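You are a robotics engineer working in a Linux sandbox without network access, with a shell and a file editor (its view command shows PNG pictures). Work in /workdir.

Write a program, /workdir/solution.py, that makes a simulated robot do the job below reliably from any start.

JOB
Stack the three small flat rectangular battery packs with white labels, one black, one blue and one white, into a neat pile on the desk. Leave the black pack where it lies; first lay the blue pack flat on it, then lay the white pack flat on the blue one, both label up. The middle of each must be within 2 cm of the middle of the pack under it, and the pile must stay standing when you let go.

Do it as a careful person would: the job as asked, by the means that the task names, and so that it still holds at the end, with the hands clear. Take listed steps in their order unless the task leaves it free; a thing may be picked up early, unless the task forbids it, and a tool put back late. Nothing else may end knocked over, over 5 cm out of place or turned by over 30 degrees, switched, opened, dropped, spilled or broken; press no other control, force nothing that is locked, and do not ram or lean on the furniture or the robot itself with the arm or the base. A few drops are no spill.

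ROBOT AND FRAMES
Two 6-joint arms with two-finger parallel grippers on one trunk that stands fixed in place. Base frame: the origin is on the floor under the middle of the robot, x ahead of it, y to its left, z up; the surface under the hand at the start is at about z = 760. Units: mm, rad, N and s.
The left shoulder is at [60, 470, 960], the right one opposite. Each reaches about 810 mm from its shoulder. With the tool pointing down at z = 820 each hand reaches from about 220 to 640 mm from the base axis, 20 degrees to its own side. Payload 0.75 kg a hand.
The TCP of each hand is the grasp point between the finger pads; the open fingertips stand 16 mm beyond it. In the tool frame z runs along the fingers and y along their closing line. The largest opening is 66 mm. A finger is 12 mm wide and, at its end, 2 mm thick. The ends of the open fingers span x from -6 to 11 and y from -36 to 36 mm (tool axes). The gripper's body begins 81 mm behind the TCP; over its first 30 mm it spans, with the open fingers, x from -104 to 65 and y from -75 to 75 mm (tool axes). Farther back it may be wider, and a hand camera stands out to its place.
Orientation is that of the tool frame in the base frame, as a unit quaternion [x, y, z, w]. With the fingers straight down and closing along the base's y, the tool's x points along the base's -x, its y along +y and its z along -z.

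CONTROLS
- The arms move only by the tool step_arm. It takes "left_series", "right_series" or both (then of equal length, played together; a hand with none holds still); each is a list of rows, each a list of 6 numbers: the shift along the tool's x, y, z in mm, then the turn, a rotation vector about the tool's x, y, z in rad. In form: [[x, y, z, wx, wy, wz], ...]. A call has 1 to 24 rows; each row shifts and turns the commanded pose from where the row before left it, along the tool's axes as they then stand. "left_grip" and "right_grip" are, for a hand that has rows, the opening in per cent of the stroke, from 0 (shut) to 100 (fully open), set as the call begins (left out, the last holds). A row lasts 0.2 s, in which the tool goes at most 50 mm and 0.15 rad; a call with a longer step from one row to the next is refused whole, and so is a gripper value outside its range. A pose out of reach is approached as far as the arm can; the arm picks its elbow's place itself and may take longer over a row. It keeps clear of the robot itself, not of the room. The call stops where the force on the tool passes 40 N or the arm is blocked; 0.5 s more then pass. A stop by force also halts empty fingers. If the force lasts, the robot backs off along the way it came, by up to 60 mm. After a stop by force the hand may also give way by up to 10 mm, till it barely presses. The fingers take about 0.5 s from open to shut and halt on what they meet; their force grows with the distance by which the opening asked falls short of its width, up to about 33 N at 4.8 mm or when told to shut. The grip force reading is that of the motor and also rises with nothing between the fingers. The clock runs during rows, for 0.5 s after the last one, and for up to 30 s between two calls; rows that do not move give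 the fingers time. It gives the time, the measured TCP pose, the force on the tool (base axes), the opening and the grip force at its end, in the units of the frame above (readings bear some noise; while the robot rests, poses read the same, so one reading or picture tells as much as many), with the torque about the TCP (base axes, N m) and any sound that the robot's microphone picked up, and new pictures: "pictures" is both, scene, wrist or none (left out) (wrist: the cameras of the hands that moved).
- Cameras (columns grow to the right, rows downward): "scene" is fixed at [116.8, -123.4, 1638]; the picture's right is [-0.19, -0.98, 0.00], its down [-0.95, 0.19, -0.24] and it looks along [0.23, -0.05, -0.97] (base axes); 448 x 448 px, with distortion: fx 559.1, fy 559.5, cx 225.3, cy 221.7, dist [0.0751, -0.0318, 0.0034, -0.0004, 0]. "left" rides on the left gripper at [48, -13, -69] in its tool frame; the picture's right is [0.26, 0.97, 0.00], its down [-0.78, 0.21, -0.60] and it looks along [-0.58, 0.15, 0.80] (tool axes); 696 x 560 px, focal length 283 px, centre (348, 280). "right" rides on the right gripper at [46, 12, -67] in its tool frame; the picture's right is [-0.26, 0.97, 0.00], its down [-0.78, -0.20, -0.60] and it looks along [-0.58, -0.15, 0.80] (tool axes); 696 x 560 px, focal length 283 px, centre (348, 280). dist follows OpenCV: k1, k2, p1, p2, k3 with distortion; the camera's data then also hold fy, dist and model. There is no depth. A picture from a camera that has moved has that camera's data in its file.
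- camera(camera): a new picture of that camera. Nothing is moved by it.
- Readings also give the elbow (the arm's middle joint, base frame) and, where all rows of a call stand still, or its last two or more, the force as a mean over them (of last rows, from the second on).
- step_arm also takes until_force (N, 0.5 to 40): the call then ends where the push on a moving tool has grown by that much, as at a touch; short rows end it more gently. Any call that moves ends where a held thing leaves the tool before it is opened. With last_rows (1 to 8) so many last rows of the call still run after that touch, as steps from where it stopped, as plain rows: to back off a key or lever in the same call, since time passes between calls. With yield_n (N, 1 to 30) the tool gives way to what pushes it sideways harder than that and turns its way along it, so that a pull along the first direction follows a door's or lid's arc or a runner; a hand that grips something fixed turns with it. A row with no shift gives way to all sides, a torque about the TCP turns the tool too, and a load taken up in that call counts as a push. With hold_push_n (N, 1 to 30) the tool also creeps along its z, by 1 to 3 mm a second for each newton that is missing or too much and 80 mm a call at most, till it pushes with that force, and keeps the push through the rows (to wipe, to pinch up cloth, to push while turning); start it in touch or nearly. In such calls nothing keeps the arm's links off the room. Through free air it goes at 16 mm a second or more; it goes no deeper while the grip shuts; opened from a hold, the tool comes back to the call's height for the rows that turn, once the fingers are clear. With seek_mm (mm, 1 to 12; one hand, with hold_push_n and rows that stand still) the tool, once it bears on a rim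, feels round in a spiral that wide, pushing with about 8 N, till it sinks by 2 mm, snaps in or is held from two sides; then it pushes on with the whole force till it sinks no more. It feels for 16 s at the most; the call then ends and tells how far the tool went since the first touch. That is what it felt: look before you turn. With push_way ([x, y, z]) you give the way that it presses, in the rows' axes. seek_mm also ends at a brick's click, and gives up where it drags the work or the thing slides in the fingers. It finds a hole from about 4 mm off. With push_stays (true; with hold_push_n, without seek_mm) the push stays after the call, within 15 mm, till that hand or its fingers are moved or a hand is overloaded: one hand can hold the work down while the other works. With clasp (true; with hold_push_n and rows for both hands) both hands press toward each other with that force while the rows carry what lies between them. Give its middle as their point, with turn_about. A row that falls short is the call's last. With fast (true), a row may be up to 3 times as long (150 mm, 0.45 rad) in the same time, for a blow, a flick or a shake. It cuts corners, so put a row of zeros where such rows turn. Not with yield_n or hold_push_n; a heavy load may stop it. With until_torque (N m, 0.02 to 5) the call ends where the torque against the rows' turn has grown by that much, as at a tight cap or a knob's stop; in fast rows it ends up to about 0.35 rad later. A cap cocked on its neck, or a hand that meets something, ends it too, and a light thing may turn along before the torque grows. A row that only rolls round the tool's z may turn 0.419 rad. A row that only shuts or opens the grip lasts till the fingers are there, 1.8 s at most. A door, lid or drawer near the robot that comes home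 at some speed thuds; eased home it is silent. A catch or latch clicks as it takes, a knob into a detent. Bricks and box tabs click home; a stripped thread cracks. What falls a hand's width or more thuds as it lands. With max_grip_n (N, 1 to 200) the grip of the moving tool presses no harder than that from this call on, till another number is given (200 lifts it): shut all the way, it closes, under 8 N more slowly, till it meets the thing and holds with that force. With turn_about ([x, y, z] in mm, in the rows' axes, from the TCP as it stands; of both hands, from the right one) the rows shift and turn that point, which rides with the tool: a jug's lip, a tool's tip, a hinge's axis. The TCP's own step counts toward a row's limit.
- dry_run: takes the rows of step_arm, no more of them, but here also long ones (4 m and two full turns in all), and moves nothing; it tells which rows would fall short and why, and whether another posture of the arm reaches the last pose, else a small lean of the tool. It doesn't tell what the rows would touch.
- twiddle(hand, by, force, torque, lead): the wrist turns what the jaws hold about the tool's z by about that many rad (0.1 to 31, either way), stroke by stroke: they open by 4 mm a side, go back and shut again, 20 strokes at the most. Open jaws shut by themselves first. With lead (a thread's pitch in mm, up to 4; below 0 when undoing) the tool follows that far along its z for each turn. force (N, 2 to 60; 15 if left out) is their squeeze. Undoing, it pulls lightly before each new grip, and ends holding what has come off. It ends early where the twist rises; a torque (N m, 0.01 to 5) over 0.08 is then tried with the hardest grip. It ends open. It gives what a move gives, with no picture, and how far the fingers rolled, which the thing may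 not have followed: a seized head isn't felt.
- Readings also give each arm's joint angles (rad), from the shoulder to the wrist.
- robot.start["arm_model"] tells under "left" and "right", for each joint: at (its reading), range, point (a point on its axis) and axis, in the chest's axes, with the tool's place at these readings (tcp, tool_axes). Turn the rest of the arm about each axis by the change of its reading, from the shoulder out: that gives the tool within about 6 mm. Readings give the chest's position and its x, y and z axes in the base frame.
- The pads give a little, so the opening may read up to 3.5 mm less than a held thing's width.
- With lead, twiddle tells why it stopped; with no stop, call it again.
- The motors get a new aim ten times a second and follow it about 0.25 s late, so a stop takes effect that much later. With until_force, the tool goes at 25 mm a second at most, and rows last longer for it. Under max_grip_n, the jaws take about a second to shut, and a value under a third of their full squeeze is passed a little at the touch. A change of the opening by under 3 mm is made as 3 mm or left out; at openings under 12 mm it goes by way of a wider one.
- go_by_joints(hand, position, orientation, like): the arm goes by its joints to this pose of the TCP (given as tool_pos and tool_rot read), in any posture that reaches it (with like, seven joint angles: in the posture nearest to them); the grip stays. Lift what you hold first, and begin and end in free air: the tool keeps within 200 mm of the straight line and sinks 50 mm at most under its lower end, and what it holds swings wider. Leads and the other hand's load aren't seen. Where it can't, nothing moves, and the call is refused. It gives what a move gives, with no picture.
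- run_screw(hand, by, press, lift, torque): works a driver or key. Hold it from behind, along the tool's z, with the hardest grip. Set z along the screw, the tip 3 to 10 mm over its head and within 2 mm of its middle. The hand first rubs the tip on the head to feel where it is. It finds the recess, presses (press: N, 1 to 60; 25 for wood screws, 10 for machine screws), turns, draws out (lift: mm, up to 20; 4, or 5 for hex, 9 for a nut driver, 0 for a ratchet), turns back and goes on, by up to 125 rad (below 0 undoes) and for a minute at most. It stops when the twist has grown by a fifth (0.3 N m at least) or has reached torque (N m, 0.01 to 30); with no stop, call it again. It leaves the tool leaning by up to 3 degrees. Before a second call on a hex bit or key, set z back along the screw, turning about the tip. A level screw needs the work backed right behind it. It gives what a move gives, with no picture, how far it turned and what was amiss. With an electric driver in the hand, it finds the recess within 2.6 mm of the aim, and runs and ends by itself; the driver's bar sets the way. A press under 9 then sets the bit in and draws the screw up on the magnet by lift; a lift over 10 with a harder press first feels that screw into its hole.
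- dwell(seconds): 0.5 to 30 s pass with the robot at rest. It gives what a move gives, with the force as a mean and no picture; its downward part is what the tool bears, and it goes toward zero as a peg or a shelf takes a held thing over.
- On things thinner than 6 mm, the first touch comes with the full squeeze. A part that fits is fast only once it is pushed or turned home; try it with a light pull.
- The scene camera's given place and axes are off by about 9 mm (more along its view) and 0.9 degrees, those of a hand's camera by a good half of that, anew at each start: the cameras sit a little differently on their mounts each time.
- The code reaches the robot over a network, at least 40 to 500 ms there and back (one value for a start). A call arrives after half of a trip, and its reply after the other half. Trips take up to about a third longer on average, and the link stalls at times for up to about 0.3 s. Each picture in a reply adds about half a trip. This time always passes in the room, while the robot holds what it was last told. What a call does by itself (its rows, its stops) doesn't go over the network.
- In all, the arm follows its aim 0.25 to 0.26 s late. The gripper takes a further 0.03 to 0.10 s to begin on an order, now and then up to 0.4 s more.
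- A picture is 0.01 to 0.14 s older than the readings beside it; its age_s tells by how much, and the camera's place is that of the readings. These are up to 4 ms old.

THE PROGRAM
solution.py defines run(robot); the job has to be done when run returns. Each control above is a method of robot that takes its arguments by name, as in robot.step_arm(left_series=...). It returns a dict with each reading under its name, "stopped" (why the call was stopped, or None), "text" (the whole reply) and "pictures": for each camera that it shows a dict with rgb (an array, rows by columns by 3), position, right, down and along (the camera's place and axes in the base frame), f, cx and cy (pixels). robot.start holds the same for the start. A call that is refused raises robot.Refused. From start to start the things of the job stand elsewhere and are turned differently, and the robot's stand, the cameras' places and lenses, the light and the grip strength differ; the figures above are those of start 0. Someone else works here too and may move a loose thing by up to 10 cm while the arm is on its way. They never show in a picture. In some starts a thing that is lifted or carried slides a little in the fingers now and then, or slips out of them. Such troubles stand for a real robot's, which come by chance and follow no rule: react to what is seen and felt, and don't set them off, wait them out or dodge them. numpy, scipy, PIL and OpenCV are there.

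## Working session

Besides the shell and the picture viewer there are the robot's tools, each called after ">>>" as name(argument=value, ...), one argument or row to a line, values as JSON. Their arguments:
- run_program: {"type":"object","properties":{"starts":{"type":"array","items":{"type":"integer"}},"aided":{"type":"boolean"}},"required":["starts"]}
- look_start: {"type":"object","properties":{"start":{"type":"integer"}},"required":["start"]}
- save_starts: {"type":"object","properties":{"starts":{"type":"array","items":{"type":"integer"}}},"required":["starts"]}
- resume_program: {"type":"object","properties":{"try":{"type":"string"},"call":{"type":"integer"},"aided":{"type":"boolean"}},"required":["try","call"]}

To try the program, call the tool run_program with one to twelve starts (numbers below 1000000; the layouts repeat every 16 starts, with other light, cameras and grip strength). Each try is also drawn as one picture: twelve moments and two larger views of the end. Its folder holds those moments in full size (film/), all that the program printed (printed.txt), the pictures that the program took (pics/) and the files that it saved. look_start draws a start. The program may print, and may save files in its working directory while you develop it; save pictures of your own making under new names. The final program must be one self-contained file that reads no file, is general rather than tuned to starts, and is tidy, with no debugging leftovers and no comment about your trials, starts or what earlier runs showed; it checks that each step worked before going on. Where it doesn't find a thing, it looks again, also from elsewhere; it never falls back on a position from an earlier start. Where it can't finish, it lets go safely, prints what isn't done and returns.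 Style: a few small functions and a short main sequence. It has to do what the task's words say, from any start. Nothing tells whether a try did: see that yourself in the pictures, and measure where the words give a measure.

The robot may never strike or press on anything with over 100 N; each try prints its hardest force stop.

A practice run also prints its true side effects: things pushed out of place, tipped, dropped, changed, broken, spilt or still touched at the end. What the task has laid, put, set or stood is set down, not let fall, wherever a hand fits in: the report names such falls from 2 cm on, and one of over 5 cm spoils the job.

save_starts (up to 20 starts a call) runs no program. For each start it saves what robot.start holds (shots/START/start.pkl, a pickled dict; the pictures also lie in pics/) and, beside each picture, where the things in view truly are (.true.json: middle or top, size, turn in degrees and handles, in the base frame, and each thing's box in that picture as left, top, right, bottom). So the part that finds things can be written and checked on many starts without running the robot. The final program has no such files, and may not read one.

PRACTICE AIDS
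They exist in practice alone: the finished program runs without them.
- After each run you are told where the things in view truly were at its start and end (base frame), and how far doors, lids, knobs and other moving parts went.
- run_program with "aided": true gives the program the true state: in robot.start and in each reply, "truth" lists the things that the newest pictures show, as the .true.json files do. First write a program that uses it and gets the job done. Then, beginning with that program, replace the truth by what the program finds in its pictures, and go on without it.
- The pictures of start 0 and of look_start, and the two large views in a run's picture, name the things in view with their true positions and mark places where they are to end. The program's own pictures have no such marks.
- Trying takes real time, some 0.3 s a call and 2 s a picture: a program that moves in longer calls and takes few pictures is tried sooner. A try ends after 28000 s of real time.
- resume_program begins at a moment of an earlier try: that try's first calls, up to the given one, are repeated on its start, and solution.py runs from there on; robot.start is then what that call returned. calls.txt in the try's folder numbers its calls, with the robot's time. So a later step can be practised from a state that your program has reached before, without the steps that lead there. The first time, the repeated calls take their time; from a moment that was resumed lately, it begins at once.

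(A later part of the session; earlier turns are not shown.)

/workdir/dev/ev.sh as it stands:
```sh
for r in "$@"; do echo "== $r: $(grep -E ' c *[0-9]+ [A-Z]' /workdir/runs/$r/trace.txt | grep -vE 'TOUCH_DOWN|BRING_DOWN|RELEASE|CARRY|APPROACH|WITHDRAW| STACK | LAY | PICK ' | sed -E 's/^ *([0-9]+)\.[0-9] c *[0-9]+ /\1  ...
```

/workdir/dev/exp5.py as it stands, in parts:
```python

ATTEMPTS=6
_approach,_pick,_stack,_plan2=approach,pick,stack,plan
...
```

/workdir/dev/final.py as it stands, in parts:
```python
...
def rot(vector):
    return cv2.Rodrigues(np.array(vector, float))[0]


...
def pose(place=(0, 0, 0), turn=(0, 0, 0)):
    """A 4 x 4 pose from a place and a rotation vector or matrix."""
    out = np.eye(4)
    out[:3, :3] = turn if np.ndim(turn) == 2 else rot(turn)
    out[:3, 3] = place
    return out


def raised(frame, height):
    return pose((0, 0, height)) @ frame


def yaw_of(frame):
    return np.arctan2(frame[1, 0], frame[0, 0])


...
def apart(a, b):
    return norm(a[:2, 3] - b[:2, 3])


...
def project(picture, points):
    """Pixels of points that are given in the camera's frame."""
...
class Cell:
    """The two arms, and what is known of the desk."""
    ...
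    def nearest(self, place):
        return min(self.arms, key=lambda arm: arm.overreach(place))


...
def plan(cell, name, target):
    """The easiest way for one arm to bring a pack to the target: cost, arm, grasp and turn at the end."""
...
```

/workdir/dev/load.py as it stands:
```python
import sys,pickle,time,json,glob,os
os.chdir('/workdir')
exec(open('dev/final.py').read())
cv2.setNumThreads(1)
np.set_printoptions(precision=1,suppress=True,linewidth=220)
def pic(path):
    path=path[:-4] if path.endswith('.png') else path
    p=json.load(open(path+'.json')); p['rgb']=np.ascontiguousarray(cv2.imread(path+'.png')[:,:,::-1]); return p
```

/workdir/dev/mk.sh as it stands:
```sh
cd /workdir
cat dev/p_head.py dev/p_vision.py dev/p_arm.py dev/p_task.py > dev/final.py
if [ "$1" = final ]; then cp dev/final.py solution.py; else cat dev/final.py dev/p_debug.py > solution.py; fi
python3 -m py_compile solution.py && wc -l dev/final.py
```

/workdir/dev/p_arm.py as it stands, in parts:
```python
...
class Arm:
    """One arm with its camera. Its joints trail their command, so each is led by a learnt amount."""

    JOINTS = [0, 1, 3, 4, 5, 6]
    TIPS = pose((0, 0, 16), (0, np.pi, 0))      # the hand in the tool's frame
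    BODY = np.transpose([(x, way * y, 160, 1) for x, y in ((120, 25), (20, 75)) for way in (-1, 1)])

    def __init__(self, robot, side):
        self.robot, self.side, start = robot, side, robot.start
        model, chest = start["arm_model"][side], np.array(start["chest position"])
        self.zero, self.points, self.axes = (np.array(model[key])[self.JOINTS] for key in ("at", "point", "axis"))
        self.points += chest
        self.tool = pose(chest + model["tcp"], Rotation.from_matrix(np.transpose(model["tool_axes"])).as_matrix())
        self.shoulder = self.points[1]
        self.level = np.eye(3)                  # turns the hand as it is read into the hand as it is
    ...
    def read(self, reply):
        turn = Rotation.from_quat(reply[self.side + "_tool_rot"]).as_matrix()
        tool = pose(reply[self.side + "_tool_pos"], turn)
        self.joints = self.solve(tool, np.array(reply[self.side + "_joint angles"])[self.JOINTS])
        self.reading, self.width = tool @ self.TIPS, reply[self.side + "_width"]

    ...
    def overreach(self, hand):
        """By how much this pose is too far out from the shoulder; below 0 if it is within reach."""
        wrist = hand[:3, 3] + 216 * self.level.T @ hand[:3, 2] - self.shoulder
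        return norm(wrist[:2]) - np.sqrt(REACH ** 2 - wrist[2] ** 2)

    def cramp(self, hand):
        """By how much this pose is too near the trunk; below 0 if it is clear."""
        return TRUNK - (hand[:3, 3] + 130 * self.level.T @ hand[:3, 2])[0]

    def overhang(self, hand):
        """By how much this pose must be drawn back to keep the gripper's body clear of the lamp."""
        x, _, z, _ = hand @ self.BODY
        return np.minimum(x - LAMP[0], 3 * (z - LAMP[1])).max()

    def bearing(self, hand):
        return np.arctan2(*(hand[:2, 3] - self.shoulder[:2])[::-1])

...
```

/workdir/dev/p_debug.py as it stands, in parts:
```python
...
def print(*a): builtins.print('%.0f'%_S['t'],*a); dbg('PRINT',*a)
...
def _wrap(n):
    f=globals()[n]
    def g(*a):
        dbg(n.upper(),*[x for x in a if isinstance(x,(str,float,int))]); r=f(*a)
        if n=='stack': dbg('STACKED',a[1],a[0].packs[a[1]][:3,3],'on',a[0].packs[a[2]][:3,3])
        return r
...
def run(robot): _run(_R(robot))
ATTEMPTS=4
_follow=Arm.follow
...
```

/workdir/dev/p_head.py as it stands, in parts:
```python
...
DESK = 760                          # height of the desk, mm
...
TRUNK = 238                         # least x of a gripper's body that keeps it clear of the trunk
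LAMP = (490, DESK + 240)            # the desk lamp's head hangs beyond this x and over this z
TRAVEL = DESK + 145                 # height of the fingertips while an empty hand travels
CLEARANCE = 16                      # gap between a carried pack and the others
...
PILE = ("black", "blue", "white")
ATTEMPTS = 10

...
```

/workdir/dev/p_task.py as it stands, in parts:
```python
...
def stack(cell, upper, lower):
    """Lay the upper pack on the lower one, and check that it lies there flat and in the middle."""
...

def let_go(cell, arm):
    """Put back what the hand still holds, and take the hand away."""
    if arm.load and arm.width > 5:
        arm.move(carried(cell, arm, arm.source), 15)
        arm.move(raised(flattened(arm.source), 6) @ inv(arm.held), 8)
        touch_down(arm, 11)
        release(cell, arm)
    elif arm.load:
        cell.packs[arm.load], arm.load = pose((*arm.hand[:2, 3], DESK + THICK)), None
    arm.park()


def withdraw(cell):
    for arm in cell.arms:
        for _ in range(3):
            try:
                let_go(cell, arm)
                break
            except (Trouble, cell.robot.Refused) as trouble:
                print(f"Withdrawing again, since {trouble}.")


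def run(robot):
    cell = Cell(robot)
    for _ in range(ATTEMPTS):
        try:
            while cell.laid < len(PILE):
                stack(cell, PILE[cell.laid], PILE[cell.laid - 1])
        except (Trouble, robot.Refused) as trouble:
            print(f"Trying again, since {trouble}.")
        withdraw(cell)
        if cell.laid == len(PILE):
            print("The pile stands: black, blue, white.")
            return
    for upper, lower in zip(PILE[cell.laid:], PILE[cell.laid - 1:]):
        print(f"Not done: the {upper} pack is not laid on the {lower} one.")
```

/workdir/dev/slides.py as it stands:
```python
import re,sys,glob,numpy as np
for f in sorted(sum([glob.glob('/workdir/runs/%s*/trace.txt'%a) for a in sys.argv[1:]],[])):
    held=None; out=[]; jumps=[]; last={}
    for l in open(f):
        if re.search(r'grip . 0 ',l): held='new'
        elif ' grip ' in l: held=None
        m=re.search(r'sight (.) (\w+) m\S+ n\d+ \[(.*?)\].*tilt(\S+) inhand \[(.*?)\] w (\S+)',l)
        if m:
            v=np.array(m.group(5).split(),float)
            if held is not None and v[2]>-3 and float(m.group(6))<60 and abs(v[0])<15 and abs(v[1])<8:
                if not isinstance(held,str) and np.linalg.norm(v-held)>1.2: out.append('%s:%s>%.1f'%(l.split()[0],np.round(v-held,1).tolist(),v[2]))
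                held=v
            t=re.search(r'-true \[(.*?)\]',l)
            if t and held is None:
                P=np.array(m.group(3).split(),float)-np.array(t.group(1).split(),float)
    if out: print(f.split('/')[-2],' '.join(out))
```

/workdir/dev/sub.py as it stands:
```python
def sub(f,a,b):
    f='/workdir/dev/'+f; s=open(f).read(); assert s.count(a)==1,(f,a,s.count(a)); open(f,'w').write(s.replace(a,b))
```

```bash
cd /workdir && sh dev/ev.sh $(cd runs; ls -d 021_*) | sed -E 's/[0-9]+ FIND [a-z]+\|//g; s/PRINT The pile.*//' ; python3 dev/rel.py 021; python3 dev/slides.py 021; sh dev/mk.sh
```

```text
== 021_start34: 65 PLAN blue cost inf left yaw 0 lean -30 flip False|65 PUT_ASIDE blue|76 PLAN blue cost 1.6 left yaw 0 lean -0 flip False|154 PLAN blue cost 10.9 right yaw 0 lean 30 flip False|258 OK-blue|321 PLAN white cost 22.8 right yaw 180 lean -30 flip False|417 OK-white|430 
== 021_start38: 62 PLAN blue cost 6.1 left yaw 0 lean -30 flip True|144 OK-blue|202 PLAN white cost 17.7 right yaw 90 lean -30 flip False|303 OK-white|316 
== 021_start40: 55 PLAN blue cost 3.2 left yaw 0 lean 30 flip False|126 OK-blue|176 PLAN white cost 28.1 right yaw 180 lean -30 flip False|268 OK-white|281 
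6 [1.  1.  1.5 2. ]
021_start34 417.6 white 180/-30 moved [-2.0, 1.0, -5.0] aim [-2.0, 1.0] final [-4.0, 1.0] depth 6.8
021_start38 144.2 blue 0/-30 moved [0.0, -1.0, -4.0] aim [2.0, -1.0] final [2.0, -2.0] depth 7.
021_start38 303.5 white 90/-30 moved [0.0, -1.0, -3.0] aim [-1.0, -0.0] final [-0.0, -1.0] depth 6.3
021_start40 126.7 blue 0/30 moved [-1.0, -0.0, -5.0] aim [-0.0, -1.0] final [-1.0, -2.0] depth 6.6
021_start40 268.9 white 180/-30 moved [0.0, -1.0, -5.0] aim [-0.0, -1.0] final [-0.0, -2.0] depth 6.1
021_start34 258.1 blue 0/30 moved [0.0, 0.0, -4.0] aim [-0.0, -1.0] final [-0.0, -1.0] depth 6.5
final abs along/lateral pct [[0.5, 1.5], [3.0, 2.0], [4.0, 2.0]] drop [-5.  -5.  -4.5 -3.5 -3. ]
766 dev/final.py
```

View /workdir/runs/021_start40/film.png

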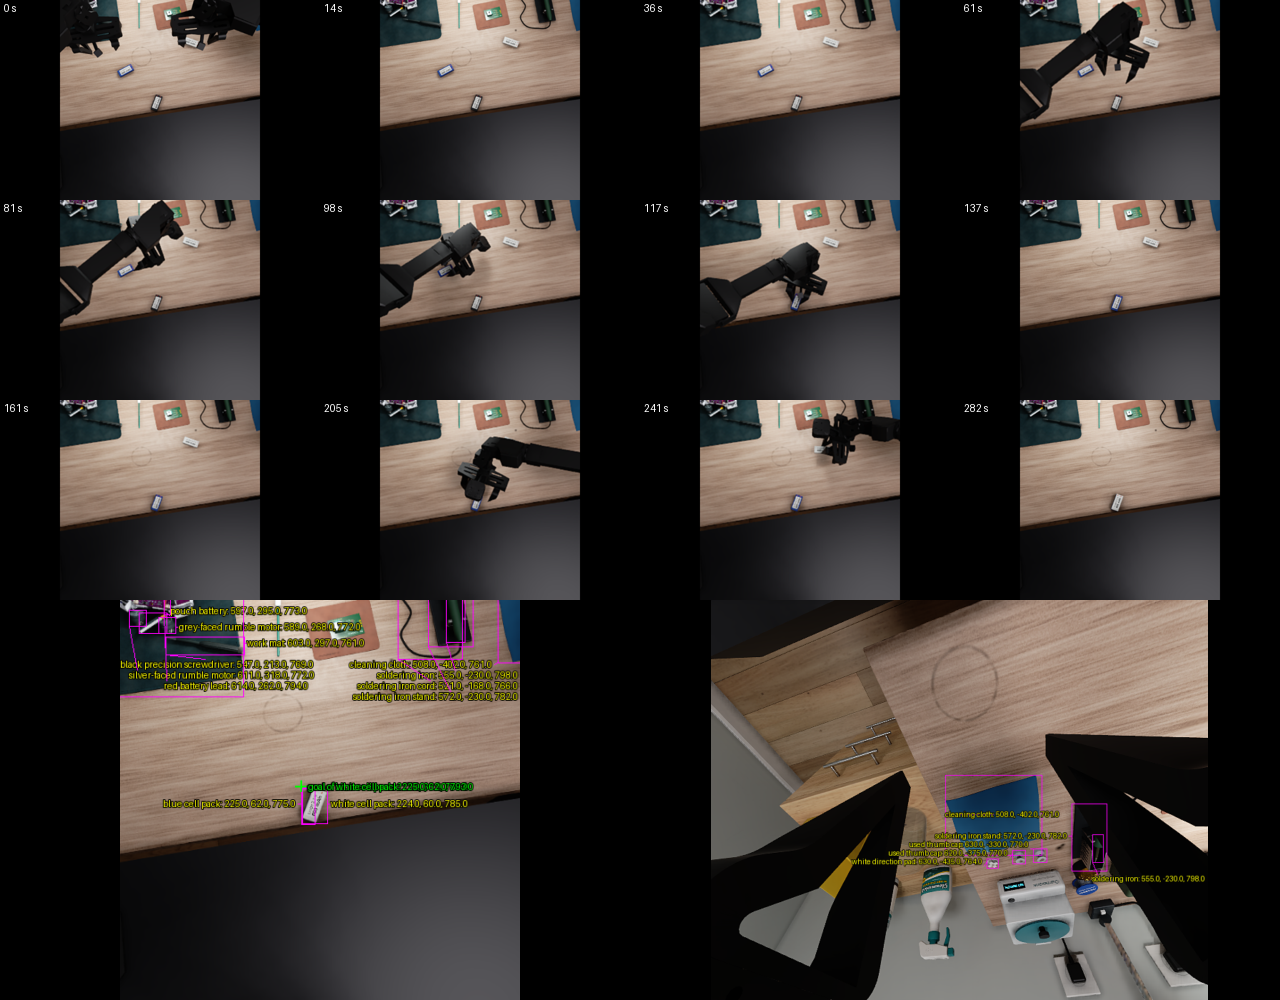

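```bash
cd /workdir && python3 - <<'E'
exec(open('/workdir/dev/sub.py').read())
sub('p_head.py',"LAMP = (490, DESK + 240)            # the desk lamp's head hangs beyond this x and over this z\n","LAMP = 490                          # greatest x of a raised gripper that keeps it clear of the desk lamp\n")
sub('p_arm.py','''        """By how much this pose must be drawn back to keep the gripper's body clear of the lamp."""
        x, _, z, _ = hand @ self.BODY
        return np.minimum(x - LAMP[0], 3 * (z - LAMP[1])).max()
''','''        """By how much this pose is too near the lamp; below 0 if it is clear, or low enough to pass under."""
        return min((hand @ self.BODY)[0].max() - LAMP, 3 * (hand[2, 3] - DESK - 70))
''')
sub('p_arm.py','''    BODY = np.transpose([(x, way * y, 160, 1) for x, y in ((120, 25), (20, 75)) for way in (-1, 1)])
''','''    BODY = np.transpose([(x, way * y, z, 1) for way in (-1, 1)      # corners of the gripper and the wrist
                         for x, y, z in ((120, 25, 125), (20, 75, 130), (45, 35, 260), (-45, 35, 260))])
''')
E
sh dev/mk.sh
cat > dev/t_view.py <<'E'
exec(open('/workdir/dev/load.py').read())
import pickle,sys
class Rb: start=pickle.load(open('/workdir/shots/0/start.pkl','rb'))
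cell=Cell(Rb()); rng=np.random.default_rng(1); pc=Rb.start['pictures']['left']
def bounded(arm,hand):
    hand=hand.copy()
    hand[0,3]-=max(0,arm.overhang(hand)); hand[:3,3]-=max(0,arm.overreach(hand))*rot((0,0,arm.bearing(hand)))[:,0]; hand[0,3]+=max(0,arm.cramp(hand)); return hand
masks={a.side:cv2.dilate((np.max([pickle.load(open('/workdir/shots/%d/start.pkl'%k,'rb'))['pictures'][a.side]['rgb'].mean(2) for k in range(16)],0)<110).astype(np.uint8),np.ones((5,5))) for a in cell.arms}
def visible(arm,hand,pack):
    P=np.array([(x,y,0,1) for x in(-18,0,18) for y in(-7,7)])@(inv(bounded(arm,hand)@arm.mount)@pack).T
    uv=project(pc,P[:,:3]).astype(int)
    if (uv<3).any() or (uv[:,0]>692).any() or (uv[:,1]>556).any(): return 'out'
    return 'hidden' if masks[arm.side][uv[:,1],uv[:,0]].any() else 'ok'
from collections import Counter
C=Counter()
for n in range(250):
    mat=np.array([rng.choice([538,588,638]),rng.choice([-188,-138,-88,-38,12,62])])
    def rnd(xr,yr,yaw):
        while True:
            p=mat+[rng.uniform(*xr),rng.uniform(*yr)]
            if np.hypot(p[0]-60,470-abs(p[1]))<625: return pose((*p,770),(0,0,np.radians(yaw)))
    k=rnd((-315,-95),(-80,150),rng.uniform(0,360)); u=rnd((-320,-140),(20,300),-70) if n%2 else rnd((-315,-110),(-200,60),-120)
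    if apart(k,u)<70: continue
    cell.packs={'black':k,'blue':u}; T=raised(k,10); jobs=[]
    c,a,g,t=plan(cell,'blue',T)
    if c>40:
        spot=pose((330,0,770),u[:3,:3]); c,a,g,t=plan(cell,'blue',spot); jobs.append((a,u,g,'src')); cell.packs['blue']=u=spot@t; c,a,g,t=plan(cell,'blue',T)
    if c==np.inf: C['inf']+=1; continue
    jobs+=[(a,u,g,'src'),(a,k,t@g,'dst')]
    for a,p,g,w in jobs:
        for h in (145,65):
            v=visible(a,p@g@pose((0,0,h)),p); C[h,v]+=1
            if v!='ok': print(h,v,w,a.side,p[:2,3],'yaw %.0f lean %.0f'%(np.degrees(yaw_of(p@g)),np.degrees(np.arcsin(-g[2,0]))))
    for p in (k,u):
        a=cell.nearest(p)
        for z in (TRAVEL,DESK+75):
            v=visible(a,pose((*p[:2,3],z),(0,0,a.bearing(p))),p); C['find',z,v]+=1
print(C)
E
python3 dev/t_view.py | tail -30
```

```text
766 dev/final.py
145 hidden dst left [497.2 137.3] yaw 49 lean -0
Counter({(65, 'ok'): 475, (145, 'ok'): 474, ('find', 905, 'ok'): 442, ('find', 835, 'ok'): 442, (145, 'hidden'): 1})
```

```bash
cd /workdir && python3 - <<'E'
exec(open('/workdir/dev/sub.py').read())
s=open('/workdir/dev/p_task.py').read()
s=s[:s.index('def withdraw(cell):')]+'''def run(robot):
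    cell = Cell(robot)
    for attempt in range(ATTEMPTS + 3):     # the last rounds serve only to take the hands away
        try:
            for arm in cell.arms:
                withdraw(cell, arm)
            if cell.laid == len(PILE) or attempt >= ATTEMPTS:
                break
            stack(cell, upper=PILE[cell.laid], lower=PILE[cell.laid - 1])
        except (Trouble, robot.Refused) as trouble:
            print(f"Trying again, since {trouble}.")
    for level in range(1, len(PILE)):
        state = "Done" if level < cell.laid else "Not done"
        print(f"{state}: laying the {PILE[level]} pack on the {PILE[level - 1]} one.")
'''
s=s.replace('def let_go(cell, arm):','def withdraw(cell, arm):')
open('/workdir/dev/p_task.py','w').write(s)
sub('p_head.py','ATTEMPTS = 10','ATTEMPTS = 12')
sub('p_debug.py','''    def g(*a):
''','''    def g(*a,**k):
        a+=tuple(k.values())
''')
sub('p_debug.py','ATTEMPTS=4','ATTEMPTS=6')
E
sh dev/mk.sh
```

```text
756 dev/final.py
```

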